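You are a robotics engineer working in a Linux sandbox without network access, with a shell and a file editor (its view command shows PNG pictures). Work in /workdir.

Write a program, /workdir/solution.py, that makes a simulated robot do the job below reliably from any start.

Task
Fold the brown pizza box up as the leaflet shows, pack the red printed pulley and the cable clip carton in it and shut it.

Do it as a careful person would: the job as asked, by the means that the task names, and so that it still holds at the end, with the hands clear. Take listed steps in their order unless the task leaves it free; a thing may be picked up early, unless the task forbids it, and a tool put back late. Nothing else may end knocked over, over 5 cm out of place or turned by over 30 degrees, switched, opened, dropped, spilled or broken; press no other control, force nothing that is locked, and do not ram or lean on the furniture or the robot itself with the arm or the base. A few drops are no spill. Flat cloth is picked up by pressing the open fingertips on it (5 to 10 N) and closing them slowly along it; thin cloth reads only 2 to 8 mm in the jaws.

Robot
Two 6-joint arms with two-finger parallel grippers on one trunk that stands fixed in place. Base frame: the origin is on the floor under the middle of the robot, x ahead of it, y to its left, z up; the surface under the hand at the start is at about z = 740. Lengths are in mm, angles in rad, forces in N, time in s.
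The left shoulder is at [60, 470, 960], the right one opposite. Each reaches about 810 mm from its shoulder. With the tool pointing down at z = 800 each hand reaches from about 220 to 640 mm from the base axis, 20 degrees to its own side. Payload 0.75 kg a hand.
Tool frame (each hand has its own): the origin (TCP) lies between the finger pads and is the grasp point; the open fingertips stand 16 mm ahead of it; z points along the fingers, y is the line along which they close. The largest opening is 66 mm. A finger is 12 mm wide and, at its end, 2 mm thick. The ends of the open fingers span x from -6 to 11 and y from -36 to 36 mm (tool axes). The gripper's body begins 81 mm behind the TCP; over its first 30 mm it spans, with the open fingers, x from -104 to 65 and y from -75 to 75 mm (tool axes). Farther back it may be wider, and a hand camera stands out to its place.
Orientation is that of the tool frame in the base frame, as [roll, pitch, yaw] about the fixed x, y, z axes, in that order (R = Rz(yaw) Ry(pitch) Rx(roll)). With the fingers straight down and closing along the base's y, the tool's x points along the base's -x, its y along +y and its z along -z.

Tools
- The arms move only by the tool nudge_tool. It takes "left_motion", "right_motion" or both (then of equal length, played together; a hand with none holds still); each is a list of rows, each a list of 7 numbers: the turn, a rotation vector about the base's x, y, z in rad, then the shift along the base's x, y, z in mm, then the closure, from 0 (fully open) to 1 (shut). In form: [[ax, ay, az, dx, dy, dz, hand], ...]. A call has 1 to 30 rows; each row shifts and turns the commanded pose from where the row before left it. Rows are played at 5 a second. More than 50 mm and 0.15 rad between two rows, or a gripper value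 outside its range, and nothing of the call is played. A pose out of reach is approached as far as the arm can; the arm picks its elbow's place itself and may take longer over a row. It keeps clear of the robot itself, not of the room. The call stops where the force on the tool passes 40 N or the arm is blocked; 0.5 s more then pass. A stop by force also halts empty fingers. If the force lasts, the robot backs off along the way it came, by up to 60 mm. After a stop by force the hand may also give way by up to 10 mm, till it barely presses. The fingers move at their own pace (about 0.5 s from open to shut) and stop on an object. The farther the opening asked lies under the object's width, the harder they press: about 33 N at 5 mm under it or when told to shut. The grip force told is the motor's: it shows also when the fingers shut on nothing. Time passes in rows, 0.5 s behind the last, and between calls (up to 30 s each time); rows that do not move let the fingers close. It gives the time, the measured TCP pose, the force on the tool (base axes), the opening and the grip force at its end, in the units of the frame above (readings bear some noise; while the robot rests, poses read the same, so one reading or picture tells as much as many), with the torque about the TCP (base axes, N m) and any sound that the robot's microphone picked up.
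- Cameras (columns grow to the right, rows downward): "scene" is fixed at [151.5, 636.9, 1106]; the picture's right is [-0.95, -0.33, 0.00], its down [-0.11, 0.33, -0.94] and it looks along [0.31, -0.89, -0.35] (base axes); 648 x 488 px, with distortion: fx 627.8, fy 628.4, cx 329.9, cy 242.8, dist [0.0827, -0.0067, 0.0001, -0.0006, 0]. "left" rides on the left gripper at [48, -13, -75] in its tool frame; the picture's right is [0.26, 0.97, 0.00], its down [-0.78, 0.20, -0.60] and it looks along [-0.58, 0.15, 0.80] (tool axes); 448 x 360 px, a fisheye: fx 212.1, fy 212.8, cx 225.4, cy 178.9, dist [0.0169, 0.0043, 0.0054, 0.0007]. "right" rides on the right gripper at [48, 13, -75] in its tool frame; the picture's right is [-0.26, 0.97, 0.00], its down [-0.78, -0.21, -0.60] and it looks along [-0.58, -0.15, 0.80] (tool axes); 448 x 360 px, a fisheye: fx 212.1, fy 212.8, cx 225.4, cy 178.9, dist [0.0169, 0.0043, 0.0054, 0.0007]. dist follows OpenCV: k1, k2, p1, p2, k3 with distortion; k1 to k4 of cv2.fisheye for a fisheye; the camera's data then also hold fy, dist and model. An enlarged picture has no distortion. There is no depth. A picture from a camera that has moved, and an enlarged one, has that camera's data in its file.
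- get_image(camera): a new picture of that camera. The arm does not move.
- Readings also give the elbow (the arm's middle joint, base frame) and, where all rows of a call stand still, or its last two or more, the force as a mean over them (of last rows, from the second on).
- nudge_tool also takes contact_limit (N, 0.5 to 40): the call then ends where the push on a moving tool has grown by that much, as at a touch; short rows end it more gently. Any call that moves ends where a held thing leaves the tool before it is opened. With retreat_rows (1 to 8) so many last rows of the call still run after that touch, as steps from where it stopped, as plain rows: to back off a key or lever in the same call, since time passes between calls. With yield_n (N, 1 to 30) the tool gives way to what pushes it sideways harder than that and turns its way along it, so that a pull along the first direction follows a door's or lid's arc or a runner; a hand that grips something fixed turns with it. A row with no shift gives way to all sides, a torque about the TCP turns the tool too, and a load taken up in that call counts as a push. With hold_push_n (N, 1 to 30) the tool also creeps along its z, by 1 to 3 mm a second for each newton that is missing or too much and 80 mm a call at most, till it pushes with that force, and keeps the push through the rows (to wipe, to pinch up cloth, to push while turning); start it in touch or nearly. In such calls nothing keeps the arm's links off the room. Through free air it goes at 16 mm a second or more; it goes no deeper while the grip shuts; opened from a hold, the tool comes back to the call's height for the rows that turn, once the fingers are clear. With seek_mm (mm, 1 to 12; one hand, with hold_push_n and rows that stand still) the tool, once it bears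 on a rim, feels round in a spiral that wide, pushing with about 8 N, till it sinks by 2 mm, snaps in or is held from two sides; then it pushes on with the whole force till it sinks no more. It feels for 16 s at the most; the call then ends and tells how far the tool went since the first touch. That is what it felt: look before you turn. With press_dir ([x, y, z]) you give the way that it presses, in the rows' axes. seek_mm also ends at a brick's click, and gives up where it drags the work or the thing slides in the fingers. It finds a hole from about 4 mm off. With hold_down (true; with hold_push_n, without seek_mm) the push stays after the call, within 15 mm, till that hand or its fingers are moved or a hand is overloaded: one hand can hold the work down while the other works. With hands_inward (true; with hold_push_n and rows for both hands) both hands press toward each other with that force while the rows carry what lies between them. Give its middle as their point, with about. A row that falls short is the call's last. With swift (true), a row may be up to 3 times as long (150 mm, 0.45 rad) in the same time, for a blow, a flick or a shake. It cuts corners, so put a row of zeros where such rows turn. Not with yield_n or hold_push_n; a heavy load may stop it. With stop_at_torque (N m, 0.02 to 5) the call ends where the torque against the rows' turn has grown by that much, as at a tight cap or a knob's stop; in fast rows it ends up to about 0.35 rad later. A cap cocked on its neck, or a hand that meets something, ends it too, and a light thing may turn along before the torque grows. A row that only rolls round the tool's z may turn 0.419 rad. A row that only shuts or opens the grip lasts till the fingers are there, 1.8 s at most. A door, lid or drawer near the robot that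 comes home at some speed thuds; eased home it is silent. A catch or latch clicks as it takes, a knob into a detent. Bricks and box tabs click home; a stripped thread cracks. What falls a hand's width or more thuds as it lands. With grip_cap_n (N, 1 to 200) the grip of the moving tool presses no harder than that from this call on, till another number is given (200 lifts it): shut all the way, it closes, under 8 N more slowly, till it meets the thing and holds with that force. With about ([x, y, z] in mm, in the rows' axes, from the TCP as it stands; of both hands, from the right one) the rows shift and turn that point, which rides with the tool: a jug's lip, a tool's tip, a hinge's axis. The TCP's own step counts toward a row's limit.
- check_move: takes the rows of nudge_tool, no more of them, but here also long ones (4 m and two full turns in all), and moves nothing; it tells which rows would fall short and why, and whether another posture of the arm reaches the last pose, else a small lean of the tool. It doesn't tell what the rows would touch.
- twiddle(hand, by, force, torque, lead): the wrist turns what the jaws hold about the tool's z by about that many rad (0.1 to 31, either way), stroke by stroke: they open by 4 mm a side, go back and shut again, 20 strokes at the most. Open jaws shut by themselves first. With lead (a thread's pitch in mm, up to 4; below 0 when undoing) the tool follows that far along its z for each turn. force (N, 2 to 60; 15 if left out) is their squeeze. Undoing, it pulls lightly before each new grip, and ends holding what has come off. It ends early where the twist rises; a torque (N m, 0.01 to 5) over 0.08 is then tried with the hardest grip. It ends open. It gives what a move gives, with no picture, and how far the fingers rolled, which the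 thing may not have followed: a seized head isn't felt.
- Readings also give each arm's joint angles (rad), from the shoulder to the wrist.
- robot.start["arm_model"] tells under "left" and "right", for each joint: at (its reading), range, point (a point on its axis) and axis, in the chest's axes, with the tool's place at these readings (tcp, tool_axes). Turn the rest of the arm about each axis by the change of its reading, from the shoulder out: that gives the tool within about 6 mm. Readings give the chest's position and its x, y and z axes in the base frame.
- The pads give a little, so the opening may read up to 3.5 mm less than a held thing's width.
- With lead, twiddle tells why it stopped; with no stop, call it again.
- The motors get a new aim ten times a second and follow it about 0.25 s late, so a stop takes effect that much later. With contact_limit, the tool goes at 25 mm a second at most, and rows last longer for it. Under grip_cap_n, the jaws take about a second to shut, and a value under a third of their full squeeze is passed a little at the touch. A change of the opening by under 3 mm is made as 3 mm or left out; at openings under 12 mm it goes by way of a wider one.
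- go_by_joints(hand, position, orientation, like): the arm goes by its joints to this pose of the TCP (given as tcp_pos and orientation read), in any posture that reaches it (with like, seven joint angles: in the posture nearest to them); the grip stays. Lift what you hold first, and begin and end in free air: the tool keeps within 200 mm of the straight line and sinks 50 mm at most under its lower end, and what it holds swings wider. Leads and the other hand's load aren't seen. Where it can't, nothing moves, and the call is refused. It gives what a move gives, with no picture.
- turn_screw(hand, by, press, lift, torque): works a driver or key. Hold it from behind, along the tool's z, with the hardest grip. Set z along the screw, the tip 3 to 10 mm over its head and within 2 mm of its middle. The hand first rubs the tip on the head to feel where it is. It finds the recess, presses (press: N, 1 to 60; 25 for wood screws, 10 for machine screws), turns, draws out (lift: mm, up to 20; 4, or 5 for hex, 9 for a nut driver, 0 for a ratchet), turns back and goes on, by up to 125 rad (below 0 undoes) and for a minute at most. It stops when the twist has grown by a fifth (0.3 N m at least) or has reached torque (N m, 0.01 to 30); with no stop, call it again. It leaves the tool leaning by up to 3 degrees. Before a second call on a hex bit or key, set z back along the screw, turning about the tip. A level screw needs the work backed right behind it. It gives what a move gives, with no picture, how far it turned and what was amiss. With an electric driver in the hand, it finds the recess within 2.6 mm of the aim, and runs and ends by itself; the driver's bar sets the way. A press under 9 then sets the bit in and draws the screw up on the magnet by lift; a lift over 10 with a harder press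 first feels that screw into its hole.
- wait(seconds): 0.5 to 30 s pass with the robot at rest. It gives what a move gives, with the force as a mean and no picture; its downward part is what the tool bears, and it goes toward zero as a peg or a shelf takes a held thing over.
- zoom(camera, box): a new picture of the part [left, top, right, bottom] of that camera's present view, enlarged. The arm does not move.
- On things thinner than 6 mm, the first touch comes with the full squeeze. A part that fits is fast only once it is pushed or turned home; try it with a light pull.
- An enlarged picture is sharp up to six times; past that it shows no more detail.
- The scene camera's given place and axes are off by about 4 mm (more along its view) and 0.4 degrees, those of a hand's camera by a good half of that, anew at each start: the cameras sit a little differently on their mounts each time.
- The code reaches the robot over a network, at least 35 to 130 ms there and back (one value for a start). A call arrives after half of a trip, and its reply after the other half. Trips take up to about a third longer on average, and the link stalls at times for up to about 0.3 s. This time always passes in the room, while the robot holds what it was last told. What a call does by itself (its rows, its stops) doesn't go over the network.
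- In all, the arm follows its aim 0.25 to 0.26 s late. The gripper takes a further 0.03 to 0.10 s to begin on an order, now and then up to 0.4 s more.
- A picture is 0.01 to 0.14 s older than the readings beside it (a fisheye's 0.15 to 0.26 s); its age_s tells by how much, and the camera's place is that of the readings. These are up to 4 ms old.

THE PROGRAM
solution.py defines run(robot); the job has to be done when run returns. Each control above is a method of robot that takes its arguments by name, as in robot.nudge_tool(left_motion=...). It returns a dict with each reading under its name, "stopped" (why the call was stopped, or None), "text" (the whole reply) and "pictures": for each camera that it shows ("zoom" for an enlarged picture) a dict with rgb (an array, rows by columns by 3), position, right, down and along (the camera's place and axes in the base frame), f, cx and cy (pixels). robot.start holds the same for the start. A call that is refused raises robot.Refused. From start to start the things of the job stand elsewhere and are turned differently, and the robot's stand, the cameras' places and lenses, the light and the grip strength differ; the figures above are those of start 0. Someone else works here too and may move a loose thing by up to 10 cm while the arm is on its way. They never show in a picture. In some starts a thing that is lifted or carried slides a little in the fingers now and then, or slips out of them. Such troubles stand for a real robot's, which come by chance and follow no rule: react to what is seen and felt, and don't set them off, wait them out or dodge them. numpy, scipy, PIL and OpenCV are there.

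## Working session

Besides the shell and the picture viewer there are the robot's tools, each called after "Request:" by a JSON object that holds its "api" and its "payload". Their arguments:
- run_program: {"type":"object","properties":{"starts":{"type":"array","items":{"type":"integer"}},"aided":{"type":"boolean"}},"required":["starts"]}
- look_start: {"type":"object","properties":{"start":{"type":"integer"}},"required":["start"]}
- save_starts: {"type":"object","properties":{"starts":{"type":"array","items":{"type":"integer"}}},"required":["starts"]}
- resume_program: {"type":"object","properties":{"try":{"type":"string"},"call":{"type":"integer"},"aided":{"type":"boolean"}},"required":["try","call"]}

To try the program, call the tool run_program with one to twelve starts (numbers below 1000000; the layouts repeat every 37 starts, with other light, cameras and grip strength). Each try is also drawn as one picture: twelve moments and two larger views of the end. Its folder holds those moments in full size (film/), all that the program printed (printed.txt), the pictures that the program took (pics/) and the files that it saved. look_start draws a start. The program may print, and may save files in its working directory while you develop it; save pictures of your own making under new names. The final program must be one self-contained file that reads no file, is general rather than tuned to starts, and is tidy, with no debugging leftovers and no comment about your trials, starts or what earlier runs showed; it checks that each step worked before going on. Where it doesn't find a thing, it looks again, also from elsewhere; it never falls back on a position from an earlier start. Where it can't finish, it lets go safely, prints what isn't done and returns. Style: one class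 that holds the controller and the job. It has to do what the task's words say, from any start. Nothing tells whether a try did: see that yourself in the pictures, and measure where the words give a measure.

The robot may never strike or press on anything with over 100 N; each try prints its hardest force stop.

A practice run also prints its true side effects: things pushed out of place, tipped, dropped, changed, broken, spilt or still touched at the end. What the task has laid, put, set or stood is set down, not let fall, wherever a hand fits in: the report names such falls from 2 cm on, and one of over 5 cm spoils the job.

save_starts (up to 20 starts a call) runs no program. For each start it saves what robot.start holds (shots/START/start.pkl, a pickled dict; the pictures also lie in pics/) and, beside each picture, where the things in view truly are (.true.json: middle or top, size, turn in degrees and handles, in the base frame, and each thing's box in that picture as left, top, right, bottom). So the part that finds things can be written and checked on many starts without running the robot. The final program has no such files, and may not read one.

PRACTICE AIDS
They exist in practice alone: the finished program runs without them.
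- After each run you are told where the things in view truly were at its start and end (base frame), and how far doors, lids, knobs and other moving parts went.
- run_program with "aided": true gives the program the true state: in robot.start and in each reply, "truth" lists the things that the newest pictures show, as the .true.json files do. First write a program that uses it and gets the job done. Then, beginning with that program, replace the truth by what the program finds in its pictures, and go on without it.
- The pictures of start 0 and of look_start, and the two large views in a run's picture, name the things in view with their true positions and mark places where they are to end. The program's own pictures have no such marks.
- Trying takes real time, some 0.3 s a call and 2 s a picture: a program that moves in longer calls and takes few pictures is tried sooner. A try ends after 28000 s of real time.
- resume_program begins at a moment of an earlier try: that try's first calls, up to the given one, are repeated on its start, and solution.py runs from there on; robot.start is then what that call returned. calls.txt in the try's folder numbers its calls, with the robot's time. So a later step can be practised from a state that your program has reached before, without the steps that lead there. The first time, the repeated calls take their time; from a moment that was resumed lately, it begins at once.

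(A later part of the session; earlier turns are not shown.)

Request:
{"api": "run_program", "payload": {"starts": [20,21,22,23,24,25,26,27,28,29,30,31], "aided": false}}

```text
start 20: the program ran to its end; ended at 671 s after 407 calls; force stops 0; side effects: none; picture: runs/077_start20/film.png
truly, at the start (base frame, mm): brown pizza box middle [359.0, -18.0, 741.0], turned 158.0 degrees; red printed pulley middle [576.0, 35.0, 748.0], turned -116.0 degrees; brown pizza box inside top [359.0, -19.0, 743.0], turned 158.0 degrees; cable clip carton middle [514.0, -199.0, 748.0], turned 159.0 degrees; brown pizza box left lid wing middle [367.0, -258.0, 741.0], turned to 0.0 degrees (shut 90.0, open 0.0); brown pizza box lid middle [279.0, -220.0, 741.0], turned to 0.0 degrees (shut 90.0, open 0.0); brown pizza box left back ear middle [417.0, -160.0, 741.0], turned to 0.0 degrees (shut 90.0, open 0.0); brown pizza box back wall middle [318.0, -121.0, 741.0], turned to -0.0 degrees (shut 90.0, open 0.0); brown pizza box right front ear middle [303.0, 126.0, 741.0], turned to -0.0 degrees (shut 90.0, open 0.0); brown pizza box front wall middle [401.0, 85.0, 741.0], turned to -0.0 degrees (shut 90.0, open 0.0); brown pizza box wall top middle [411.0, 111.0, 741.0], turned to -0.0 degrees (shut 90.0, open 0.0); brown pizza box lid flap middle [241.0, -314.0, 741.0], turned to 0.0 degrees (shut 90.0, open 0.0); brown pizza box inner wall middle [421.0, 137.0, 741.0], turned to 0.0 degrees (shut 90.0, open 0.0); brown pizza box right side middle [261.0, 22.0, 741.0], turned to 0.0 degrees (shut 90.0, open 0.0); brown pizza box right lid wing middle [188.0, -187.0, 741.0], turned to 0.0 degrees (shut 90.0, open 0.0); brown pizza box right back ear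 middle [220.0, -81.0, 741.0], turned to 0.0 degrees (shut 90.0, open 0.0)
truly, at the end (base frame, mm): brown pizza box inside top [369.0, 79.0, 743.0], turned -180.0 degrees; brown pizza box wall top middle [369.0, 164.0, 791.0], turned to 83.2 degrees (shut 90.0, open 0.0); brown pizza box back wall middle [369.0, -7.0, 766.0], turned to 87.8 degrees (shut 90.0, open 0.0); brown pizza box front wall middle [369.0, 168.0, 766.0], turned to 89.5 degrees (shut 90.0, open 0.0); brown pizza box inner wall middle [369.0, 161.0, 767.0], turned to 95.9 degrees (shut 90.0, open 0.0); brown pizza box lid flap middle [369.0, 156.0, 768.0], turned to 86.7 degrees (shut 90.0, open 0.0); red scrap tray middle [455.0, 295.0, 754.0], turned -90.0 degrees; brown pizza box lid middle [369.0, 74.0, 789.0], turned to 93.1 degrees (shut 90.0, open 0.0); black thumb nut middle [440.0, 438.0, 804.0], turned -90.0 degrees; brown pizza box left side middle [451.0, 81.0, 766.0], turned to 89.4 degrees (shut 90.0, open 0.0); brown pizza box right lid wing middle [296.0, 77.0, 770.0], turned to 102.1 degrees (shut 90.0, open 0.0); brown pizza box right side middle [287.0, 81.0, 766.0], turned to 89.4 degrees (shut 90.0, open 0.0); big white gear middle [440.0, 500.0, 808.0], turned -90.0 degrees; green bearing cover middle [440.0, 500.0, 791.0], turned -90.0 degrees; new drive shaft middle [440.0, 500.0, 790.0], turned -90.0 degrees; white carrying handle middle [275.0, -545.0, 790.0], turned 0.0 degrees
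truly, parts that move: brown pizza box left lid wing turns from 90 (shut) to 0 (open) degrees: 0 at the start, 0 to 171.8 on the way, 101.4 at the end; brown pizza box lid turns from 90 (shut) to 0 (open) degrees: 0 at the start, -1.1 to 93.1 on the way, 93.1 at the end; brown pizza box left back ear turns from 90 (shut) to 0 (open) degrees: 0 at the start, -2.3 to 157.9 on the way, 90 at the end; brown pizza box back wall turns from 90 (shut) to 0 (open) degrees: -0 at the start, -0.1 to 90.6 on the way, 87.8 at the end; brown pizza box right front ear turns from 90 (shut) to 0 (open) degrees: -0 at the start, -9.9 to 135.3 on the way, 89.6 at the end; brown pizza box front wall turns from 90 (shut) to 0 (open) degrees: -0 at the start, -1.4 to 90 on the way, 89.5 at the end; brown pizza box wall top turns from 90 (shut) to 0 (open) degrees: -0 at the start, -0 to 96.8 on the way, 83.2 at the end; brown pizza box lid flap turns from 90 (shut) to 0 (open) degrees: 0 at the start, 0 to 125.2 on the way, 86.7 at the end
The box is folded, packed and shut.

start 21: the program ran to its end; ended at 667 s after 405 calls; force stops 0; side effects: none; picture: runs/077_start21/film.png
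truly, at the start (base frame, mm): brown pizza box middle [387.0, 104.0, 741.0], turned 172.0 degrees; red printed pulley middle [593.0, -46.0, 748.0], turned -91.0 degrees; brown pizza box inside top [387.0, 103.0, 743.0], turned 172.0 degrees; cable clip carton middle [551.0, -187.0, 748.0], turned -151.0 degrees; brown pizza box lid flap middle [345.0, -212.0, 741.0], turned to 0.0 degrees (shut 90.0, open 0.0); brown pizza box lid middle [359.0, -111.0, 741.0], turned to 0.0 degrees (shut 90.0, open 0.0); brown pizza box left lid wing middle [453.0, -127.0, 741.0], turned to 0.0 degrees (shut 90.0, open 0.0); brown pizza box right lid wing middle [263.0, -101.0, 741.0], turned to 0.0 degrees (shut 90.0, open 0.0); brown pizza box back wall middle [373.0, -6.0, 741.0], turned to -0.0 degrees (shut 90.0, open 0.0); brown pizza box left back ear middle [478.0, -19.0, 741.0], turned to 0.0 degrees (shut 90.0, open 0.0); brown pizza box right side middle [282.0, 118.0, 741.0], turned to 0.0 degrees (shut 90.0, open 0.0); brown pizza box right back ear middle [268.0, 9.0, 741.0], turned to 0.0 degrees (shut 90.0, open 0.0); brown pizza box right front ear middle [297.0, 230.0, 741.0], turned to -0.0 degrees (shut 90.0, open 0.0); white carrying handle middle [325.0, -445.0, 790.0], turned 0.0 degrees; brown pizza box front wall middle [402.0, 215.0, 741.0], turned to -0.0 degrees (shut 90.0, open 0.0); brown pizza box wall top middle [406.0, 242.0, 741.0], turned to -0.0 degrees (shut 90.0, open 0.0)
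truly, at the end (base frame, mm): brown pizza box middle [372.0, 66.0, 741.0], turned 180.0 degrees; brown pizza box wall top middle [373.0, 150.0, 791.0], turned to 82.7 degrees (shut 90.0, open 0.0); brown pizza box back wall middle [372.0, -21.0, 766.0], turned to 87.6 degrees (shut 90.0, open 0.0); brown pizza box lid flap middle [373.0, 142.0, 772.0], turned to 87.7 degrees (shut 90.0, open 0.0); brown pizza box front wall middle [373.0, 153.0, 766.0], turned to 89.5 degrees (shut 90.0, open 0.0); brown pizza box inner wall middle [373.0, 146.0, 767.0], turned to 96.4 degrees (shut 90.0, open 0.0); brown pizza box lid middle [372.0, 59.0, 791.0], turned to 91.9 degrees (shut 90.0, open 0.0); brown pizza box right lid wing middle [299.0, 63.0, 773.0], turned to 102.3 degrees (shut 90.0, open 0.0); brown pizza box left side middle [454.0, 66.0, 766.0], turned to 89.2 degrees (shut 90.0, open 0.0); brown pizza box right side middle [291.0, 67.0, 766.0], turned to 89.2 degrees (shut 90.0, open 0.0); white carrying handle middle [325.0, -445.0, 790.0], turned 0.0 degrees; red scrap tray middle [505.0, 395.0, 754.0], turned -90.0 degrees; grey handle holder middle [325.0, -445.0, 750.0], turned -90.0 degrees; black thumb nut middle [490.0, 538.0, 804.0], turned -90.0 degrees; teal caddy middle [495.0, -491.0, 757.0], turned -90.0 degrees; big white gear middle [490.0, 600.0, 808.0], turned -90.0 degrees
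truly, parts that move: brown pizza box lid flap turns from 90 (shut) to 0 (open) degrees: 0 at the start, 0 to 124.2 on the way, 87.7 at the end; brown pizza box lid turns from 90 (shut) to 0 (open) degrees: 0 at the start, -0.4 to 91.9 on the way, 91.9 at the end; brown pizza box left lid wing turns from 90 (shut) to 0 (open) degrees: 0 at the start, 0 to 167.8 on the way, 99.3 at the end; brown pizza box right lid wing turns from 90 (shut) to 0 (open) degrees: 0 at the start, 0 to 172 on the way, 102.3 at the end; brown pizza box back wall turns from 90 (shut) to 0 (open) degrees: -0 at the start, -0.4 to 90.6 on the way, 87.6 at the end; brown pizza box left back ear turns from 90 (shut) to 0 (open) degrees: 0 at the start, -1 to 157.6 on the way, 91.5 at the end; brown pizza box right side turns from 90 (shut) to 0 (open) degrees: 0 at the start, 0 to 139.8 on the way, 89.2 at the end; brown pizza box right back ear turns from 90 (shut) to 0 (open) degrees: 0 at the start, -10.8 to 157.6 on the way, 91.3 at the end
The box is folded, packed and shut.

start 22: the program ran to its end; ended at 748 s after 464 calls; force stops 1, the hardest at 40 N; side effects: none; picture: runs/077_start22/film.png
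truly, at the start (base frame, mm): brown pizza box middle [437.0, 10.0, 741.0], turned 163.0 degrees; red printed pulley middle [650.0, 167.0, 748.0], turned -97.0 degrees; brown pizza box inside top [437.0, 8.0, 743.0], turned 163.0 degrees; cable clip carton middle [591.0, -132.0, 748.0], turned 83.0 degrees; purple bed glue middle [287.0, -685.0, 787.0], turned -90.0 degrees; bed cleaner bottle middle [350.0, -640.0, 789.0], turned -90.0 degrees; red oil bottle middle [287.0, -750.0, 784.0], turned -90.0 degrees; orange dusting brush middle [287.0, -815.0, 782.0], turned -90.0 degrees; brown pizza box right front ear middle [368.0, 148.0, 741.0], turned to -0.0 degrees (shut 90.0, open 0.0); white carrying handle middle [325.0, -495.0, 790.0], turned 0.0 degrees; teal caddy middle [495.0, -541.0, 757.0], turned -90.0 degrees; brown pizza box right side middle [335.0, 40.0, 741.0], turned to 0.0 degrees (shut 90.0, open 0.0); grey handle holder middle [325.0, -495.0, 750.0], turned -90.0 degrees; brown pizza box front wall middle [469.0, 116.0, 741.0], turned to -0.0 degrees (shut 90.0, open 0.0); brown pizza box wall top middle [477.0, 143.0, 741.0], turned to -0.0 degrees (shut 90.0, open 0.0); brown pizza box inner wall middle [485.0, 169.0, 741.0], turned to 0.0 degrees (shut 90.0, open 0.0)
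truly, at the end (base frame, mm): brown pizza box wall top middle [371.0, 160.0, 791.0], turned to 81.0 degrees (shut 90.0, open 0.0); brown pizza box back wall middle [373.0, -11.0, 766.0], turned to 87.4 degrees (shut 90.0, open 0.0); brown pizza box lid flap middle [371.0, 152.0, 773.0], turned to 87.8 degrees (shut 90.0, open 0.0); brown pizza box front wall middle [371.0, 163.0, 766.0], turned to 89.5 degrees (shut 90.0, open 0.0); brown pizza box inner wall middle [371.0, 156.0, 767.0], turned to 98.0 degrees (shut 90.0, open 0.0); brown pizza box lid middle [372.0, 69.0, 792.0], turned to 91.8 degrees (shut 90.0, open 0.0); red scrap tray middle [505.0, 345.0, 754.0], turned -90.0 degrees; brown pizza box right lid wing middle [299.0, 72.0, 773.0], turned to 102.0 degrees (shut 90.0, open 0.0); brown pizza box left side middle [454.0, 78.0, 766.0], turned to 89.1 degrees (shut 90.0, open 0.0); brown pizza box right side middle [290.0, 75.0, 766.0], turned to 89.1 degrees (shut 90.0, open 0.0); black thumb nut middle [490.0, 488.0, 804.0], turned -90.0 degrees; white carrying handle middle [325.0, -495.0, 790.0], turned 0.0 degrees; grey handle holder middle [325.0, -495.0, 750.0], turned -90.0 degrees; big white gear middle [490.0, 550.0, 808.0], turned -90.0 degrees; green bearing cover middle [490.0, 550.0, 791.0], turned -90.0 degrees; new drive shaft middle [490.0, 550.0, 790.0], turned -90.0 degrees
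truly, parts that move: brown pizza box right front ear turns from 90 (shut) to 0 (open) degrees: -0 at the start, -5.6 to 137.9 on the way, 89.6 at the end; brown pizza box right side turns from 90 (shut) to 0 (open) degrees: 0 at the start, 0 to 137.3 on the way, 89.1 at the end; brown pizza box front wall turns from 90 (shut) to 0 (open) degrees: -0 at the start, -2.2 to 90.5 on the way, 89.5 at the end; brown pizza box wall top turns from 90 (shut) to 0 (open) degrees: -0 at the start, -0 to 97 on the way, 81 at the end; brown pizza box inner wall turns from 90 (shut) to 0 (open) degrees: 0 at the start, 0 to 102.2 on the way, 98 at the end; brown pizza box lid turns from 90 (shut) to 0 (open) degrees: 0 at the start, -0.1 to 91.8 on the way, 91.8 at the end; brown pizza box back wall turns from 90 (shut) to 0 (open) degrees: -0 at the start, -0.1 to 90.6 on the way, 87.4 at the end; brown pizza box right lid wing turns from 90 (shut) to 0 (open) degrees: 0 at the start, 0 to 172 on the way, 102 at the end
Trouble in trying to fold the far wall up: stopped in row 4 (right hand): the force on the tool passed its limit at 40 N (the readings are from after the stop); the commanded pose is now the measured one
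The box is folded, packed and shut.

start 23: the program ran to its end; ended at 646 s after 402 calls; force stops 0; side effects: none; picture: runs/077_start23/film.png
truly, at the start (base frame, mm): brown pizza box middle [326.0, -32.0, 741.0], turned 163.0 degrees; red printed pulley middle [535.0, 63.0, 748.0], turned 129.0 degrees; brown pizza box inside top [326.0, -34.0, 743.0], turned 163.0 degrees; cable clip carton middle [532.0, -70.0, 748.0], turned -23.0 degrees; brown pizza box wall top middle [368.0, 101.0, 741.0], turned to -0.0 degrees (shut 90.0, open 0.0); brown pizza box front wall middle [360.0, 74.0, 741.0], turned to -0.0 degrees (shut 90.0, open 0.0); brown pizza box inner wall middle [376.0, 127.0, 741.0], turned to 0.0 degrees (shut 90.0, open 0.0); brown pizza box right front ear middle [259.0, 107.0, 741.0], turned to -0.0 degrees (shut 90.0, open 0.0); brown pizza box left front ear middle [461.0, 43.0, 741.0], turned to -0.0 degrees (shut 90.0, open 0.0); brown pizza box right side middle [225.0, 0.0, 741.0], turned to 0.0 degrees (shut 90.0, open 0.0); brown pizza box back wall middle [293.0, -138.0, 741.0], turned to -0.0 degrees (shut 90.0, open 0.0); brown pizza box left back ear middle [394.0, -169.0, 741.0], turned to 0.0 degrees (shut 90.0, open 0.0); brown pizza box left side middle [428.0, -64.0, 741.0], turned to 0.0 degrees (shut 90.0, open 0.0); brown pizza box lid middle [261.0, -239.0, 741.0], turned to 0.0 degrees (shut 90.0, open 0.0); brown pizza box right back ear middle [192.0, -106.0, 741.0], turned to 0.0 degrees (shut 90.0, open 0.0); brown pizza box left lid wing middle [352.0, -271.0, 741.0], turned to 0.0 degrees (shut 90.0, open 0.0)
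truly, at the end (base frame, mm): brown pizza box middle [375.0, 71.0, 741.0], turned -180.0 degrees; brown pizza box inside top [375.0, 69.0, 743.0], turned -180.0 degrees; brown pizza box wall top middle [374.0, 154.0, 791.0], turned to 81.6 degrees (shut 90.0, open 0.0); brown pizza box back wall middle [375.0, -17.0, 766.0], turned to 87.5 degrees (shut 90.0, open 0.0); brown pizza box front wall middle [374.0, 158.0, 766.0], turned to 89.5 degrees (shut 90.0, open 0.0); brown pizza box inner wall middle [374.0, 150.0, 767.0], turned to 97.5 degrees (shut 90.0, open 0.0); brown pizza box lid flap middle [374.0, 146.0, 769.0], turned to 86.8 degrees (shut 90.0, open 0.0); red scrap tray middle [455.0, 295.0, 754.0], turned -90.0 degrees; brown pizza box lid middle [375.0, 64.0, 790.0], turned to 92.9 degrees (shut 90.0, open 0.0); black thumb nut middle [440.0, 438.0, 804.0], turned -90.0 degrees; brown pizza box left side middle [456.0, 71.0, 766.0], turned to 89.3 degrees (shut 90.0, open 0.0); brown pizza box right lid wing middle [302.0, 66.0, 771.0], turned to 102.0 degrees (shut 90.0, open 0.0); brown pizza box right side middle [293.0, 70.0, 766.0], turned to 89.3 degrees (shut 90.0, open 0.0); big white gear middle [440.0, 500.0, 808.0], turned -90.0 degrees; green bearing cover middle [440.0, 500.0, 791.0], turned -90.0 degrees; leaflet middle [707.0, -22.0, 873.0], turned -90.0 degrees
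truly, parts that move: brown pizza box wall top turns from 90 (shut) to 0 (open) degrees: -0 at the start, -0 to 96.8 on the way, 81.6 at the end; brown pizza box front wall turns from 90 (shut) to 0 (open) degrees: -0 at the start, -2 to 90.1 on the way, 89.5 at the end; brown pizza box inner wall turns from 90 (shut) to 0 (open) degrees: 0 at the start, 0 to 100.4 on the way, 97.5 at the end; brown pizza box right front ear turns from 90 (shut) to 0 (open) degrees: -0 at the start, -5.7 to 138.5 on the way, 89.6 at the end; brown pizza box left front ear turns from 90 (shut) to 0 (open) degrees: -0 at the start, -3.2 to 132.6 on the way, 89.6 at the end; brown pizza box right side turns from 90 (shut) to 0 (open) degrees: 0 at the start, 0 to 137.3 on the way, 89.3 at the end; brown pizza box back wall turns from 90 (shut) to 0 (open) degrees: -0 at the start, -1 to 90.6 on the way, 87.5 at the end; brown pizza box left back ear turns from 90 (shut) to 0 (open) degrees: 0 at the start, -3.1 to 160.3 on the way, 89.7 at the end
The box is folded, packed and shut.

start 24: the program ran to its end; ended at 690 s after 443 calls; force stops 1, the hardest at 40 N; side effects: none; picture: runs/077_start24/film.png
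truly, at the start (base frame, mm): brown pizza box middle [382.0, -11.0, 741.0], turned 162.0 degrees; red printed pulley middle [642.0, 89.0, 748.0], turned 102.0 degrees; brown pizza box inside top [381.0, -13.0, 743.0], turned 162.0 degrees; cable clip carton middle [607.0, -72.0, 748.0], turned -155.0 degrees; brown pizza box inner wall middle [433.0, 147.0, 741.0], turned to 0.0 degrees (shut 90.0, open 0.0); brown pizza box wall top middle [424.0, 121.0, 741.0], turned to -0.0 degrees (shut 90.0, open 0.0); brown pizza box front wall middle [416.0, 95.0, 741.0], turned to -0.0 degrees (shut 90.0, open 0.0); brown pizza box right front ear middle [315.0, 128.0, 741.0], turned to -0.0 degrees (shut 90.0, open 0.0); brown pizza box back wall middle [348.0, -117.0, 741.0], turned to -0.0 degrees (shut 90.0, open 0.0); brown pizza box lid middle [316.0, -218.0, 741.0], turned to 0.0 degrees (shut 90.0, open 0.0); brown pizza box left back ear middle [449.0, -149.0, 741.0], turned to 0.0 degrees (shut 90.0, open 0.0); brown pizza box left lid wing middle [406.0, -251.0, 741.0], turned to 0.0 degrees (shut 90.0, open 0.0); brown pizza box left front ear middle [517.0, 63.0, 741.0], turned to -0.0 degrees (shut 90.0, open 0.0); brown pizza box right lid wing middle [223.0, -192.0, 741.0], turned to 0.0 degrees (shut 90.0, open 0.0); brown pizza box right back ear middle [247.0, -84.0, 741.0], turned to 0.0 degrees (shut 90.0, open 0.0); brown pizza box left side middle [483.0, -44.0, 741.0], turned to 0.0 degrees (shut 90.0, open 0.0)
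truly, at the end (base frame, mm): brown pizza box middle [377.0, 68.0, 741.0], turned 180.0 degrees; brown pizza box wall top middle [377.0, 151.0, 791.0], turned to 81.8 degrees (shut 90.0, open 0.0); brown pizza box back wall middle [376.0, -20.0, 766.0], turned to 87.5 degrees (shut 90.0, open 0.0); brown pizza box front wall middle [377.0, 154.0, 766.0], turned to 89.5 degrees (shut 90.0, open 0.0); brown pizza box lid flap middle [377.0, 143.0, 771.0], turned to 87.4 degrees (shut 90.0, open 0.0); brown pizza box inner wall middle [377.0, 147.0, 767.0], turned to 97.3 degrees (shut 90.0, open 0.0); brown pizza box lid middle [377.0, 61.0, 791.0], turned to 92.3 degrees (shut 90.0, open 0.0); brown pizza box right lid wing middle [303.0, 64.0, 772.0], turned to 100.2 degrees (shut 90.0, open 0.0); brown pizza box left side middle [458.0, 67.0, 766.0], turned to 89.2 degrees (shut 90.0, open 0.0); brown pizza box right side middle [295.0, 68.0, 766.0], turned to 89.2 degrees (shut 90.0, open 0.0); white carrying handle middle [325.0, -445.0, 790.0], turned 0.0 degrees; red scrap tray middle [505.0, 395.0, 754.0], turned -90.0 degrees; grey handle holder middle [325.0, -445.0, 750.0], turned -90.0 degrees; black thumb nut middle [490.0, 538.0, 804.0], turned -90.0 degrees; teal caddy middle [495.0, -491.0, 757.0], turned -90.0 degrees; big white gear middle [490.0, 600.0, 808.0], turned -90.0 degrees
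truly, parts that move: brown pizza box inner wall turns from 90 (shut) to 0 (open) degrees: 0 at the start, 0 to 99.7 on the way, 97.3 at the end; brown pizza box wall top turns from 90 (shut) to 0 (open) degrees: -0 at the start, -0 to 97.4 on the way, 81.8 at the end; brown pizza box front wall turns from 90 (shut) to 0 (open) degrees: -0 at the start, -0 to 90.5 on the way, 89.5 at the end; brown pizza box right front ear turns from 90 (shut) to 0 (open) degrees: -0 at the start, -6.6 to 134 on the way, 89.6 at the end; brown pizza box back wall turns from 90 (shut) to 0 (open) degrees: -0 at the start, -0.1 to 90.7 on the way, 87.5 at the end; brown pizza box lid turns from 90 (shut) to 0 (open) degrees: 0 at the start, -0.2 to 92.3 on the way, 92.3 at the end; brown pizza box left back ear turns from 90 (shut) to 0 (open) degrees: 0 at the start, -2.2 to 160.6 on the way, 89.6 at the end; brown pizza box left lid wing turns from 90 (shut) to 0 (open) degrees: 0 at the start, 0 to 167.4 on the way, 98.8 at the end
Trouble in trying to fold the near wall up: stopped in row 4 (right hand): the force on the tool passed its limit at 40 N (the readings are from after the stop); the commanded pose is now the measured one
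The box is folded, packed and shut.

start 25: the program ran to its end; ended at 689 s after 431 calls; force stops 0; side effects: none; picture: runs/077_start25/film.png
truly, at the start (base frame, mm): brown pizza box middle [425.0, -7.0, 741.0], turned 174.0 degrees; red printed pulley middle [618.0, 131.0, 748.0], turned 68.0 degrees; brown pizza box inside top [425.0, -9.0, 743.0], turned 174.0 degrees; cable clip carton middle [607.0, -79.0, 748.0], turned -54.0 degrees; clogged drive shaft middle [455.0, 720.0, 779.0], turned -90.0 degrees; orange shaft holder middle [455.0, 720.0, 747.0], turned -90.0 degrees; big white gear middle [440.0, 550.0, 808.0], turned -90.0 degrees; green bearing cover middle [440.0, 550.0, 791.0], turned -90.0 degrees; brown pizza box right back ear middle [308.0, -106.0, 741.0], turned to 0.0 degrees (shut 90.0, open 0.0); brown pizza box right lid wing middle [307.0, -217.0, 741.0], turned to 0.0 degrees (shut 90.0, open 0.0); brown pizza box back wall middle [414.0, -118.0, 741.0], turned to -0.0 degrees (shut 90.0, open 0.0); brown pizza box lid middle [403.0, -223.0, 741.0], turned to 0.0 degrees (shut 90.0, open 0.0); brown pizza box right side middle [320.0, 4.0, 741.0], turned to 0.0 degrees (shut 90.0, open 0.0); black thumb nut middle [440.0, 488.0, 804.0], turned -90.0 degrees; brown pizza box left back ear middle [519.0, -128.0, 741.0], turned to 0.0 degrees (shut 90.0, open 0.0); brown pizza box left lid wing middle [498.0, -236.0, 741.0], turned to 0.0 degrees (shut 90.0, open 0.0)
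truly, at the end (base frame, mm): brown pizza box middle [381.0, 71.0, 741.0], turned -178.0 degrees; brown pizza box inside top [381.0, 69.0, 743.0], turned -178.0 degrees; brown pizza box wall top middle [379.0, 154.0, 791.0], turned to 81.5 degrees (shut 90.0, open 0.0); brown pizza box back wall middle [384.0, -17.0, 766.0], turned to 87.9 degrees (shut 90.0, open 0.0); brown pizza box front wall middle [379.0, 157.0, 766.0], turned to 89.5 degrees (shut 90.0, open 0.0); brown pizza box lid flap middle [379.0, 146.0, 771.0], turned to 88.0 degrees (shut 90.0, open 0.0); brown pizza box inner wall middle [379.0, 150.0, 767.0], turned to 97.6 degrees (shut 90.0, open 0.0); brown pizza box right front ear middle [326.0, 153.0, 766.0], turned to 89.6 degrees (shut 90.0, open 0.0); brown pizza box lid middle [381.0, 64.0, 791.0], turned to 91.8 degrees (shut 90.0, open 0.0); red scrap tray middle [455.0, 345.0, 754.0], turned -90.0 degrees; brown pizza box left side middle [463.0, 73.0, 766.0], turned to 89.2 degrees (shut 90.0, open 0.0); brown pizza box right lid wing middle [308.0, 65.0, 772.0], turned to 101.5 degrees (shut 90.0, open 0.0); brown pizza box right side middle [299.0, 68.0, 766.0], turned to 89.2 degrees (shut 90.0, open 0.0); black thumb nut middle [440.0, 488.0, 804.0], turned -90.0 degrees; white carrying handle middle [275.0, -495.0, 790.0], turned 0.0 degrees; big white gear middle [440.0, 550.0, 808.0], turned -90.0 degrees
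truly, parts that move: brown pizza box right back ear turns from 90 (shut) to 0 (open) degrees: 0 at the start, -11.6 to 158.1 on the way, 90.2 at the end; brown pizza box right lid wing turns from 90 (shut) to 0 (open) degrees: 0 at the start, 0 to 171.4 on the way, 101.5 at the end; brown pizza box back wall turns from 90 (shut) to 0 (open) degrees: -0 at the start, -0.2 to 90.6 on the way, 87.9 at the end; brown pizza box lid turns from 90 (shut) to 0 (open) degrees: 0 at the start, -0.9 to 91.8 on the way, 91.8 at the end; brown pizza box right side turns from 90 (shut) to 0 (open) degrees: 0 at the start, 0 to 140.1 on the way, 89.2 at the end; brown pizza box left back ear turns from 90 (shut) to 0 (open) degrees: 0 at the start, -2.8 to 158.4 on the way, 90.2 at the end; brown pizza box left lid wing turns from 90 (shut) to 0 (open) degrees: 0 at the start, 0 to 168.7 on the way, 99.7 at the end; brown pizza box inner wall turns from 90 (shut) to 0 (open) degrees: 0 at the start, 0 to 103.8 on the way, 97.6 at the end
The box is folded, packed and shut.

start 26: the program ran to its end; ended at 785 s after 492 calls; force stops 2, the hardest at 40 N; side effects: none; picture: runs/077_start26/film.png
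truly, at the start (base frame, mm): brown pizza box middle [357.0, -82.0, 741.0], turned 166.0 degrees; red printed pulley middle [551.0, -169.0, 748.0], turned -85.0 degrees; brown pizza box inside top [357.0, -84.0, 743.0], turned 166.0 degrees; cable clip carton middle [564.0, 86.0, 748.0], turned 130.0 degrees; purple bed glue middle [237.0, -685.0, 787.0], turned -90.0 degrees; red oil bottle middle [237.0, -750.0, 784.0], turned -90.0 degrees; orange dusting brush middle [237.0, -815.0, 782.0], turned -90.0 degrees; bed cleaner bottle middle [300.0, -640.0, 789.0], turned -90.0 degrees; brown pizza box wall top middle [391.0, 53.0, 741.0], turned to -0.0 degrees (shut 90.0, open 0.0); brown pizza box inner wall middle [397.0, 80.0, 741.0], turned to 0.0 degrees (shut 90.0, open 0.0); brown pizza box front wall middle [384.0, 26.0, 741.0], turned to -0.0 degrees (shut 90.0, open 0.0); brown pizza box right front ear middle [281.0, 53.0, 741.0], turned to -0.0 degrees (shut 90.0, open 0.0); brown pizza box left front ear middle [487.0, 2.0, 741.0], turned to -0.0 degrees (shut 90.0, open 0.0); brown pizza box right side middle [254.0, -57.0, 741.0], turned to 0.0 degrees (shut 90.0, open 0.0); brown pizza box left side middle [460.0, -107.0, 741.0], turned to 0.0 degrees (shut 90.0, open 0.0); yellow cloth middle [428.0, -931.0, 757.0], its own corners [[508.0, -853.0, 743.0], [491.0, -894.0, 743.0], [336.0, -987.0, 743.0], [352.0, -848.0, 743.0]], 35% lying open
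truly, at the end (base frame, mm): brown pizza box inside top [381.0, 73.0, 743.0], turned 179.0 degrees; brown pizza box wall top middle [383.0, 158.0, 791.0], turned to 83.0 degrees (shut 90.0, open 0.0); brown pizza box back wall middle [379.0, -13.0, 766.0], turned to 87.5 degrees (shut 90.0, open 0.0); brown pizza box front wall middle [383.0, 161.0, 766.0], turned to 89.4 degrees (shut 90.0, open 0.0); brown pizza box lid flap middle [382.0, 150.0, 771.0], turned to 87.2 degrees (shut 90.0, open 0.0); brown pizza box inner wall middle [383.0, 154.0, 767.0], turned to 96.1 degrees (shut 90.0, open 0.0); brown pizza box lid middle [381.0, 67.0, 791.0], turned to 92.5 degrees (shut 90.0, open 0.0); red scrap tray middle [455.0, 345.0, 754.0], turned -90.0 degrees; brown pizza box right lid wing middle [308.0, 72.0, 772.0], turned to 102.1 degrees (shut 90.0, open 0.0); brown pizza box left side middle [463.0, 73.0, 766.0], turned to 89.2 degrees (shut 90.0, open 0.0); brown pizza box right side middle [299.0, 76.0, 766.0], turned to 89.2 degrees (shut 90.0, open 0.0); black thumb nut middle [440.0, 488.0, 804.0], turned -90.0 degrees; big white gear middle [440.0, 550.0, 808.0], turned -90.0 degrees; white carrying handle middle [275.0, -495.0, 790.0], turned 0.0 degrees; green bearing cover middle [440.0, 550.0, 791.0], turned -90.0 degrees; new drive shaft middle [440.0, 550.0, 790.0], turned -90.0 degrees
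truly, parts that move: brown pizza box wall top turns from 90 (shut) to 0 (open) degrees: -0 at the start, -0 to 97.5 on the way, 83 at the end; brown pizza box inner wall turns from 90 (shut) to 0 (open) degrees: 0 at the start, 0 to 99.6 on the way, 96.1 at the end; brown pizza box front wall turns from 90 (shut) to 0 (open) degrees: -0 at the start, -1.2 to 90.5 on the way, 89.4 at the end; brown pizza box right front ear turns from 90 (shut) to 0 (open) degrees: -0 at the start, -5.6 to 129.5 on the way, 89.6 at the end; brown pizza box left front ear turns from 90 (shut) to 0 (open) degrees: -0 at the start, -2.4 to 137.2 on the way, 89.6 at the end; brown pizza box right side turns from 90 (shut) to 0 (open) degrees: 0 at the start, 0 to 137.3 on the way, 89.2 at the end; brown pizza box left side turns from 90 (shut) to 0 (open) degrees: 0 at the start, 0 to 135.6 on the way, 89.2 at the end; brown pizza box back wall turns from 90 (shut) to 0 (open) degrees: -0 at the start, -0.2 to 90.6 on the way, 87.5 at the end
Trouble in trying to fold the near wall up: stopped in row 3 (right hand): the force on the tool passed its limit at 40 N (the readings are from after the stop); the commanded pose is now the measured one
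Trouble in trying to fold the near wall up: stopped in row 2 (right hand): the force on the tool passed its limit at 40 N (the readings are from after the stop); the commanded pose is now the measured one
Trouble in trying to pack the pulley: the right hand has no proper hold of the pulley
The box is folded, packed and shut.

start 27: the program ran to its end; ended at 690 s after 420 calls; force stops 0; side effects: none; picture: runs/077_start27/film.png
truly, at the start (base frame, mm): brown pizza box middle [388.0, -40.0, 741.0], turned -166.0 degrees; red printed pulley middle [604.0, 108.0, 748.0], turned -153.0 degrees; brown pizza box inside top [388.0, -41.0, 743.0], turned -166.0 degrees; cable clip carton middle [611.0, -105.0, 748.0], turned -128.0 degrees; clogged drive shaft middle [505.0, 670.0, 779.0], turned -90.0 degrees; brown pizza box right back ear middle [312.0, -173.0, 741.0], turned to 0.0 degrees (shut 90.0, open 0.0); orange shaft holder middle [505.0, 670.0, 747.0], turned -90.0 degrees; brown pizza box right side middle [285.0, -66.0, 741.0], turned to 0.0 degrees (shut 90.0, open 0.0); brown pizza box back wall middle [415.0, -148.0, 741.0], turned to -0.0 degrees (shut 90.0, open 0.0); big white gear middle [490.0, 500.0, 808.0], turned -90.0 degrees; brown pizza box right lid wing middle [349.0, -277.0, 741.0], turned to 0.0 degrees (shut 90.0, open 0.0); green bearing cover middle [490.0, 500.0, 791.0], turned -90.0 degrees; brown pizza box lid middle [441.0, -250.0, 741.0], turned to 0.0 degrees (shut 90.0, open 0.0); brown pizza box left back ear middle [518.0, -121.0, 741.0], turned to 0.0 degrees (shut 90.0, open 0.0); brown pizza box right front ear middle [258.0, 44.0, 741.0], turned to -0.0 degrees (shut 90.0, open 0.0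); black thumb nut middle [490.0, 438.0, 804.0], turned -90.0 degrees
truly, at the end (base frame, mm): brown pizza box inside top [384.0, 71.0, 743.0], turned 180.0 degrees; brown pizza box wall top middle [385.0, 156.0, 791.0], turned to 82.1 degrees (shut 90.0, open 0.0); brown pizza box back wall middle [384.0, -15.0, 766.0], turned to 87.5 degrees (shut 90.0, open 0.0); brown pizza box front wall middle [385.0, 159.0, 766.0], turned to 89.5 degrees (shut 90.0, open 0.0); brown pizza box inner wall middle [385.0, 152.0, 767.0], turned to 96.9 degrees (shut 90.0, open 0.0); brown pizza box lid flap middle [385.0, 148.0, 769.0], turned to 86.8 degrees (shut 90.0, open 0.0); brown pizza box lid middle [384.0, 66.0, 790.0], turned to 92.9 degrees (shut 90.0, open 0.0); red scrap tray middle [505.0, 295.0, 754.0], turned -90.0 degrees; brown pizza box right lid wing middle [311.0, 69.0, 771.0], turned to 100.6 degrees (shut 90.0, open 0.0); brown pizza box left side middle [466.0, 72.0, 766.0], turned to 89.3 degrees (shut 90.0, open 0.0); brown pizza box right side middle [303.0, 73.0, 766.0], turned to 89.3 degrees (shut 90.0, open 0.0); black thumb nut middle [490.0, 438.0, 804.0], turned -90.0 degrees; big white gear middle [490.0, 500.0, 808.0], turned -90.0 degrees; green bearing cover middle [490.0, 500.0, 791.0], turned -90.0 degrees; white carrying handle middle [325.0, -545.0, 790.0], turned 0.0 degrees; grey handle holder middle [325.0, -545.0, 750.0], turned -90.0 degrees
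truly, parts that move: brown pizza box right back ear turns from 90 (shut) to 0 (open) degrees: 0 at the start, -7.3 to 154.3 on the way, 89.5 at the end; brown pizza box right side turns from 90 (shut) to 0 (open) degrees: 0 at the start, 0 to 138.1 on the way, 89.3 at the end; brown pizza box back wall turns from 90 (shut) to 0 (open) degrees: -0 at the start, -0.8 to 90.6 on the way, 87.5 at the end; brown pizza box right lid wing turns from 90 (shut) to 0 (open) degrees: 0 at the start, 0 to 169.8 on the way, 100.6 at the end; brown pizza box lid turns from 90 (shut) to 0 (open) degrees: 0 at the start, -0.1 to 92.9 on the way, 92.9 at the end; brown pizza box left back ear turns from 90 (shut) to 0 (open) degrees: 0 at the start, -2.8 to 158.5 on the way, 89.8 at the end; brown pizza box right front ear turns from 90 (shut) to 0 (open) degrees: -0 at the start, -7.3 to 135.1 on the way, 89.6 at the end; brown pizza box inner wall turns from 90 (shut) to 0 (open) degrees: 0 at the start, 0 to 100 on the way, 96.9 at the end
The box is folded, packed and shut.

start 28: the program ran to its end; ended at 659 s after 415 calls; force stops 0; side effects: none; picture: runs/077_start28/film.png
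truly, at the start (base frame, mm): brown pizza box middle [377.0, 109.0, 741.0], turned 173.0 degrees; red printed pulley middle [559.0, -126.0, 748.0], turned 8.0 degrees; brown pizza box inside top [377.0, 107.0, 743.0], turned 173.0 degrees; cable clip carton middle [563.0, 125.0, 748.0], turned 101.0 degrees; bed cleaner bottle middle [300.0, -640.0, 789.0], turned -90.0 degrees; purple bed glue middle [237.0, -685.0, 787.0], turned -90.0 degrees; red oil bottle middle [237.0, -750.0, 784.0], turned -90.0 degrees; brown pizza box front wall middle [391.0, 220.0, 741.0], turned to -0.0 degrees (shut 90.0, open 0.0); brown pizza box wall top middle [394.0, 247.0, 741.0], turned to -0.0 degrees (shut 90.0, open 0.0); brown pizza box inner wall middle [398.0, 275.0, 741.0], turned to 0.0 degrees (shut 90.0, open 0.0); teal caddy middle [445.0, -541.0, 757.0], turned -90.0 degrees; brown pizza box left front ear middle [496.0, 208.0, 741.0], turned to -0.0 degrees (shut 90.0, open 0.0); orange dusting brush middle [237.0, -815.0, 782.0], turned -90.0 degrees; red scrap tray middle [455.0, 345.0, 754.0], turned -90.0 degrees; brown pizza box right front ear middle [286.0, 234.0, 741.0], turned to -0.0 degrees (shut 90.0, open 0.0); white carrying handle middle [275.0, -495.0, 790.0], turned 0.0 degrees
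truly, at the end (base frame, mm): brown pizza box wall top middle [382.0, 162.0, 791.0], turned to 81.7 degrees (shut 90.0, open 0.0); brown pizza box back wall middle [379.0, -9.0, 766.0], turned to 87.5 degrees (shut 90.0, open 0.0); brown pizza box front wall middle [382.0, 165.0, 766.0], turned to 89.5 degrees (shut 90.0, open 0.0); brown pizza box lid flap middle [381.0, 154.0, 771.0], turned to 87.4 degrees (shut 90.0, open 0.0); brown pizza box inner wall middle [382.0, 158.0, 767.0], turned to 97.4 degrees (shut 90.0, open 0.0); red scrap tray middle [455.0, 345.0, 754.0], turned -90.0 degrees; brown pizza box lid middle [380.0, 72.0, 791.0], turned to 92.2 degrees (shut 90.0, open 0.0); brown pizza box right lid wing middle [307.0, 76.0, 772.0], turned to 102.0 degrees (shut 90.0, open 0.0); brown pizza box left side middle [462.0, 77.0, 766.0], turned to 89.2 degrees (shut 90.0, open 0.0); brown pizza box right side middle [299.0, 80.0, 766.0], turned to 89.2 degrees (shut 90.0, open 0.0); black thumb nut middle [440.0, 488.0, 804.0], turned -90.0 degrees; big white gear middle [440.0, 550.0, 808.0], turned -90.0 degrees; green bearing cover middle [440.0, 550.0, 791.0], turned -90.0 degrees; white carrying handle middle [275.0, -495.0, 790.0], turned 0.0 degrees; new drive shaft middle [440.0, 550.0, 790.0], turned -90.0 degrees; grey handle holder middle [275.0, -495.0, 750.0], turned -90.0 degrees
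truly, parts that move: brown pizza box front wall turns from 90 (shut) to 0 (open) degrees: -0 at the start, -0 to 90.5 on the way, 89.5 at the end; brown pizza box wall top turns from 90 (shut) to 0 (open) degrees: -0 at the start, -0 to 96.7 on the way, 81.7 at the end; brown pizza box inner wall turns from 90 (shut) to 0 (open) degrees: 0 at the start, 0 to 100.4 on the way, 97.4 at the end; brown pizza box left front ear turns from 90 (shut) to 0 (open) degrees: -0 at the start, -3 to 138.1 on the way, 89.6 at the end; brown pizza box right front ear turns from 90 (shut) to 0 (open) degrees: -0 at the start, -14.5 to 136.1 on the way, 89.6 at the end; brown pizza box lid turns from 90 (shut) to 0 (open) degrees: 0 at the start, -1 to 92.2 on the way, 92.2 at the end; brown pizza box left lid wing turns from 90 (shut) to 0 (open) degrees: 0 at the start, 0 to 170.8 on the way, 101 at the end; brown pizza box lid flap turns from 90 (shut) to 0 (open) degrees: 0 at the start, 0 to 124.2 on the way, 87.4 at the end
The box is folded, packed and shut.

start 29: the program ran to its end; ended at 871 s after 617 calls; force stops 0; side effects: none; picture: runs/077_start29/film.png
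truly, at the start (base frame, mm): brown pizza box middle [408.0, -165.0, 741.0], turned 143.0 degrees; red printed pulley middle [526.0, 84.0, 748.0], turned -151.0 degrees; brown pizza box inside top [407.0, -167.0, 743.0], turned 143.0 degrees; cable clip carton middle [448.0, 89.0, 748.0], turned 80.0 degrees; brown pizza box right front ear middle [391.0, -12.0, 741.0], turned to -0.0 degrees (shut 90.0, open 0.0); brown pizza box right back ear middle [257.0, -190.0, 741.0], turned to 0.0 degrees (shut 90.0, open 0.0); brown pizza box right side middle [323.0, -102.0, 741.0], turned to 0.0 degrees (shut 90.0, open 0.0); brown pizza box back wall middle [341.0, -254.0, 741.0], turned to -0.0 degrees (shut 90.0, open 0.0); red scrap tray middle [455.0, 295.0, 754.0], turned -90.0 degrees; brown pizza box inner wall middle [508.0, -32.0, 741.0], turned to 0.0 degrees (shut 90.0, open 0.0); brown pizza box wall top middle [491.0, -54.0, 741.0], turned to -0.0 degrees (shut 90.0, open 0.0); brown pizza box right lid wing middle [199.0, -284.0, 741.0], turned to 0.0 degrees (shut 90.0, open 0.0); brown pizza box front wall middle [475.0, -76.0, 741.0], turned to -0.0 degrees (shut 90.0, open 0.0); brown pizza box lid middle [277.0, -339.0, 741.0], turned to 0.0 degrees (shut 90.0, open 0.0); brown pizza box left back ear middle [426.0, -317.0, 741.0], turned to 0.0 degrees (shut 90.0, open 0.0); brown pizza box left side middle [493.0, -229.0, 741.0], turned to 0.0 degrees (shut 90.0, open 0.0)
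truly, at the end (base frame, mm): brown pizza box middle [347.0, -1.0, 741.0], turned 93.0 degrees; red printed pulley middle [360.0, 0.0, 751.0], turned 168.0 degrees; cable clip carton middle [438.0, 265.0, 748.0], turned -2.0 degrees; red scrap tray middle [460.0, 327.0, 754.0], turned -93.0 degrees; brown pizza box wall top middle [430.0, 2.0, 791.0], turned to 81.8 degrees (shut 90.0, open 0.0); brown pizza box left side middle [350.0, -83.0, 766.0], turned to 88.8 degrees (shut 90.0, open 0.0); brown pizza box right side middle [343.0, 81.0, 766.0], turned to 88.8 degrees (shut 90.0, open 0.0); brown pizza box front wall middle [434.0, 3.0, 766.0], turned to 89.5 degrees (shut 90.0, open 0.0); brown pizza box inner wall middle [426.0, 2.0, 767.0], turned to 97.3 degrees (shut 90.0, open 0.0); black thumb nut middle [440.0, 438.0, 804.0], turned -90.0 degrees; leaflet middle [762.0, -98.0, 873.0], turned -90.0 degrees; brown pizza box left back ear middle [269.0, -60.0, 767.0], turned to 96.1 degrees (shut 90.0, open 0.0); brown pizza box right back ear middle [261.0, 49.0, 767.0], turned to 89.6 degrees (shut 90.0, open 0.0); brown pizza box left lid wing middle [196.0, -83.0, 855.0], turned to 96.3 degrees (shut 90.0, open 0.0); big white gear middle [440.0, 500.0, 808.0], turned -90.0 degrees; green bearing cover middle [440.0, 500.0, 791.0], turned -90.0 degrees
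truly, parts that move: brown pizza box right front ear turns from 90 (shut) to 0 (open) degrees: -0 at the start, -5.7 to 138.9 on the way, 89.6 at the end; brown pizza box right back ear turns from 90 (shut) to 0 (open) degrees: 0 at the start, -5.7 to 151 on the way, 89.6 at the end; brown pizza box right side turns from 90 (shut) to 0 (open) degrees: 0 at the start, 0 to 137.3 on the way, 88.8 at the end; brown pizza box back wall turns from 90 (shut) to 0 (open) degrees: -0 at the start, -0.8 to 90.5 on the way, 41.2 at the end; brown pizza box inner wall turns from 90 (shut) to 0 (open) degrees: 0 at the start, 0 to 100.1 on the way, 97.3 at the end; brown pizza box wall top turns from 90 (shut) to 0 (open) degrees: -0 at the start, -0.1 to 95.8 on the way, 81.8 at the end; brown pizza box right lid wing turns from 90 (shut) to 0 (open) degrees: 0 at the start, 0 to 169.9 on the way, 101 at the end; brown pizza box front wall turns from 90 (shut) to 0 (open) degrees: -0 at the start, -2 to 90.5 on the way, 89.5 at the end
Trouble in trying to pack the carton: the carton is nowhere to be seen
Trouble in trying to pack the carton: the carton is nowhere to be seen
Trouble in trying to pack the carton: the carton is nowhere to be seen
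Trouble in trying to pack the carton: the carton is nowhere to be seen
Trouble in trying to pack the carton: the carton is nowhere to be seen
Not done: pack the carton, shut the lid

start 30: the program ran to its end; ended at 677 s after 412 calls; force stops 0; side effects: none; picture: runs/077_start30/film.png
truly, at the start (base frame, mm): brown pizza box middle [384.0, 2.0, 741.0], turned -180.0 degrees; red printed pulley middle [592.0, 82.0, 748.0], turned -75.0 degrees; brown pizza box inside top [384.0, 0.0, 743.0], turned -180.0 degrees; cable clip carton middle [578.0, -63.0, 748.0], turned -171.0 degrees; brown pizza box right back ear middle [278.0, -109.0, 741.0], turned to 0.0 degrees (shut 90.0, open 0.0); brown pizza box wall top middle [384.0, 141.0, 741.0], turned to -0.0 degrees (shut 90.0, open 0.0); brown pizza box inner wall middle [384.0, 168.0, 741.0], turned to 0.0 degrees (shut 90.0, open 0.0); brown pizza box right front ear middle [278.0, 114.0, 741.0], turned to -0.0 degrees (shut 90.0, open 0.0); brown pizza box front wall middle [384.0, 113.0, 741.0], turned to -0.0 degrees (shut 90.0, open 0.0); brown pizza box right side middle [278.0, 2.0, 741.0], turned to 0.0 degrees (shut 90.0, open 0.0); brown pizza box back wall middle [384.0, -110.0, 741.0], turned to -0.0 degrees (shut 90.0, open 0.0); brown pizza box right lid wing middle [288.0, -219.0, 741.0], turned to 0.0 degrees (shut 90.0, open 0.0); brown pizza box lid middle [384.0, -216.0, 741.0], turned to 0.0 degrees (shut 90.0, open 0.0); brown pizza box left front ear middle [490.0, 114.0, 741.0], turned to -0.0 degrees (shut 90.0, open 0.0); red scrap tray middle [455.0, 345.0, 754.0], turned -90.0 degrees; brown pizza box left back ear middle [490.0, -109.0, 741.0],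 turned to 0.0 degrees (shut 90.0, open 0.0)
truly, at the end (base frame, mm): brown pizza box middle [377.0, 67.0, 741.0], turned -179.0 degrees; brown pizza box wall top middle [377.0, 151.0, 791.0], turned to 82.0 degrees (shut 90.0, open 0.0); brown pizza box back wall middle [378.0, -20.0, 766.0], turned to 87.6 degrees (shut 90.0, open 0.0); brown pizza box front wall middle [377.0, 154.0, 766.0], turned to 89.5 degrees (shut 90.0, open 0.0); brown pizza box lid flap middle [377.0, 143.0, 771.0], turned to 87.6 degrees (shut 90.0, open 0.0); brown pizza box inner wall middle [377.0, 147.0, 767.0], turned to 97.1 degrees (shut 90.0, open 0.0); brown pizza box lid middle [378.0, 60.0, 791.0], turned to 92.0 degrees (shut 90.0, open 0.0); red scrap tray middle [455.0, 345.0, 754.0], turned -90.0 degrees; brown pizza box left side middle [459.0, 68.0, 766.0], turned to 89.2 degrees (shut 90.0, open 0.0); brown pizza box right lid wing middle [303.0, 63.0, 772.0], turned to 99.1 degrees (shut 90.0, open 0.0); brown pizza box right side middle [296.0, 66.0, 766.0], turned to 89.7 degrees (shut 90.0, open 0.0); black thumb nut middle [440.0, 488.0, 804.0], turned -90.0 degrees; white carrying handle middle [275.0, -495.0, 790.0], turned 0.0 degrees; grey handle holder middle [275.0, -495.0, 750.0], turned -90.0 degrees; big white gear middle [440.0, 550.0, 808.0], turned -90.0 degrees; green bearing cover middle [440.0, 550.0, 791.0], turned -90.0 degrees
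truly, parts that move: brown pizza box right back ear turns from 90 (shut) to 0 (open) degrees: 0 at the start, -9.9 to 154.8 on the way, 91.1 at the end; brown pizza box wall top turns from 90 (shut) to 0 (open) degrees: -0 at the start, -0 to 97.5 on the way, 82 at the end; brown pizza box inner wall turns from 90 (shut) to 0 (open) degrees: 0 at the start, 0 to 100.3 on the way, 97.1 at the end; brown pizza box right front ear turns from 90 (shut) to 0 (open) degrees: -0 at the start, -9.9 to 134.9 on the way, 89.6 at the end; brown pizza box front wall turns from 90 (shut) to 0 (open) degrees: -0 at the start, -0 to 90.5 on the way, 89.5 at the end; brown pizza box right side turns from 90 (shut) to 0 (open) degrees: 0 at the start, 0 to 139.3 on the way, 89.7 at the end; brown pizza box back wall turns from 90 (shut) to 0 (open) degrees: -0 at the start, -0.1 to 90.6 on the way, 87.6 at the end; brown pizza box right lid wing turns from 90 (shut) to 0 (open) degrees: 0 at the start, 0 to 166.9 on the way, 99.1 at the end
The box is folded, packed and shut.

start 31: the program ran to its end; ended at 694 s after 429 calls; force stops 1, the hardest at 40 N; side effects: none; picture: runs/077_start31/film.png
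truly, at the start (base frame, mm): brown pizza box middle [355.0, -114.0, 741.0], turned 162.0 degrees; red printed pulley middle [596.0, -43.0, 748.0], turned 67.0 degrees; brown pizza box inside top [354.0, -116.0, 743.0], turned 162.0 degrees; cable clip carton middle [560.0, -222.0, 748.0], turned 149.0 degrees; clogged drive shaft middle [455.0, 670.0, 779.0], turned -90.0 degrees; big white gear middle [440.0, 500.0, 808.0], turned -90.0 degrees; green bearing cover middle [440.0, 500.0, 791.0], turned -90.0 degrees; orange shaft holder middle [455.0, 670.0, 747.0], turned -90.0 degrees; brown pizza box left lid wing middle [379.0, -353.0, 741.0], turned to 0.0 degrees (shut 90.0, open 0.0); new drive shaft middle [440.0, 500.0, 790.0], turned -90.0 degrees; brown pizza box left back ear middle [422.0, -252.0, 741.0], turned to 0.0 degrees (shut 90.0, open 0.0); black thumb nut middle [440.0, 438.0, 804.0], turned -90.0 degrees; brown pizza box lid middle [288.0, -321.0, 741.0], turned to 0.0 degrees (shut 90.0, open 0.0); brown pizza box back wall middle [321.0, -220.0, 741.0], turned to -0.0 degrees (shut 90.0, open 0.0); brown pizza box left side middle [456.0, -146.0, 741.0], turned to 0.0 degrees (shut 90.0, open 0.0); brown pizza box lid flap middle [257.0, -418.0, 741.0], turned to 0.0 degrees (shut 90.0, open 0.0)
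truly, at the end (base frame, mm): brown pizza box middle [367.0, 70.0, 741.0], turned -179.0 degrees; brown pizza box inside top [367.0, 68.0, 743.0], turned -179.0 degrees; brown pizza box wall top middle [366.0, 153.0, 791.0], turned to 82.7 degrees (shut 90.0, open 0.0); brown pizza box back wall middle [369.0, -18.0, 766.0], turned to 87.5 degrees (shut 90.0, open 0.0); brown pizza box lid flap middle [366.0, 145.0, 771.0], turned to 87.5 degrees (shut 90.0, open 0.0); brown pizza box front wall middle [366.0, 157.0, 766.0], turned to 89.5 degrees (shut 90.0, open 0.0); brown pizza box inner wall middle [366.0, 150.0, 767.0], turned to 96.4 degrees (shut 90.0, open 0.0); red scrap tray middle [455.0, 295.0, 754.0], turned -90.0 degrees; brown pizza box lid middle [367.0, 63.0, 791.0], turned to 92.2 degrees (shut 90.0, open 0.0); brown pizza box right lid wing middle [294.0, 65.0, 772.0], turned to 102.0 degrees (shut 90.0, open 0.0); brown pizza box left side middle [449.0, 71.0, 766.0], turned to 89.3 degrees (shut 90.0, open 0.0); brown pizza box right side middle [286.0, 68.0, 766.0], turned to 89.3 degrees (shut 90.0, open 0.0); black thumb nut middle [440.0, 438.0, 804.0], turned -90.0 degrees; big white gear middle [440.0, 500.0, 808.0], turned -90.0 degrees; green bearing cover middle [440.0, 500.0, 791.0], turned -90.0 degrees; white carrying handle middle [275.0, -545.0, 790.0], turned 0.0 degrees
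truly, parts that move: brown pizza box left lid wing turns from 90 (shut) to 0 (open) degrees: 0 at the start, 0 to 167.2 on the way, 98.9 at the end; brown pizza box left back ear turns from 90 (shut) to 0 (open) degrees: 0 at the start, -1.6 to 167 on the way, 90.5 at the end; brown pizza box lid turns from 90 (shut) to 0 (open) degrees: 0 at the start, -0.1 to 92.3 on the way, 92.2 at the end; brown pizza box back wall turns from 90 (shut) to 0 (open) degrees: -0 at the start, -0.7 to 90.6 on the way, 87.5 at the end; brown pizza box left side turns from 90 (shut) to 0 (open) degrees: 0 at the start, 0 to 135.1 on the way, 89.3 at the end; brown pizza box lid flap turns from 90 (shut) to 0 (open) degrees: 0 at the start, 0 to 126.5 on the way, 87.5 at the end; brown pizza box inner wall turns from 90 (shut) to 0 (open) degrees: 0 at the start, 0 to 99.8 on the way, 96.4 at the end; brown pizza box front wall turns from 90 (shut) to 0 (open) degrees: -0 at the start, -2.2 to 90.6 on the way, 89.5 at the end
Trouble in trying to fold the near wall up: stopped in row 3 (right hand): the force on the tool passed its limit at 40 N (the readings are from after the stop); the commanded pose is now the measured one
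The box is folded, packed and shut.
```

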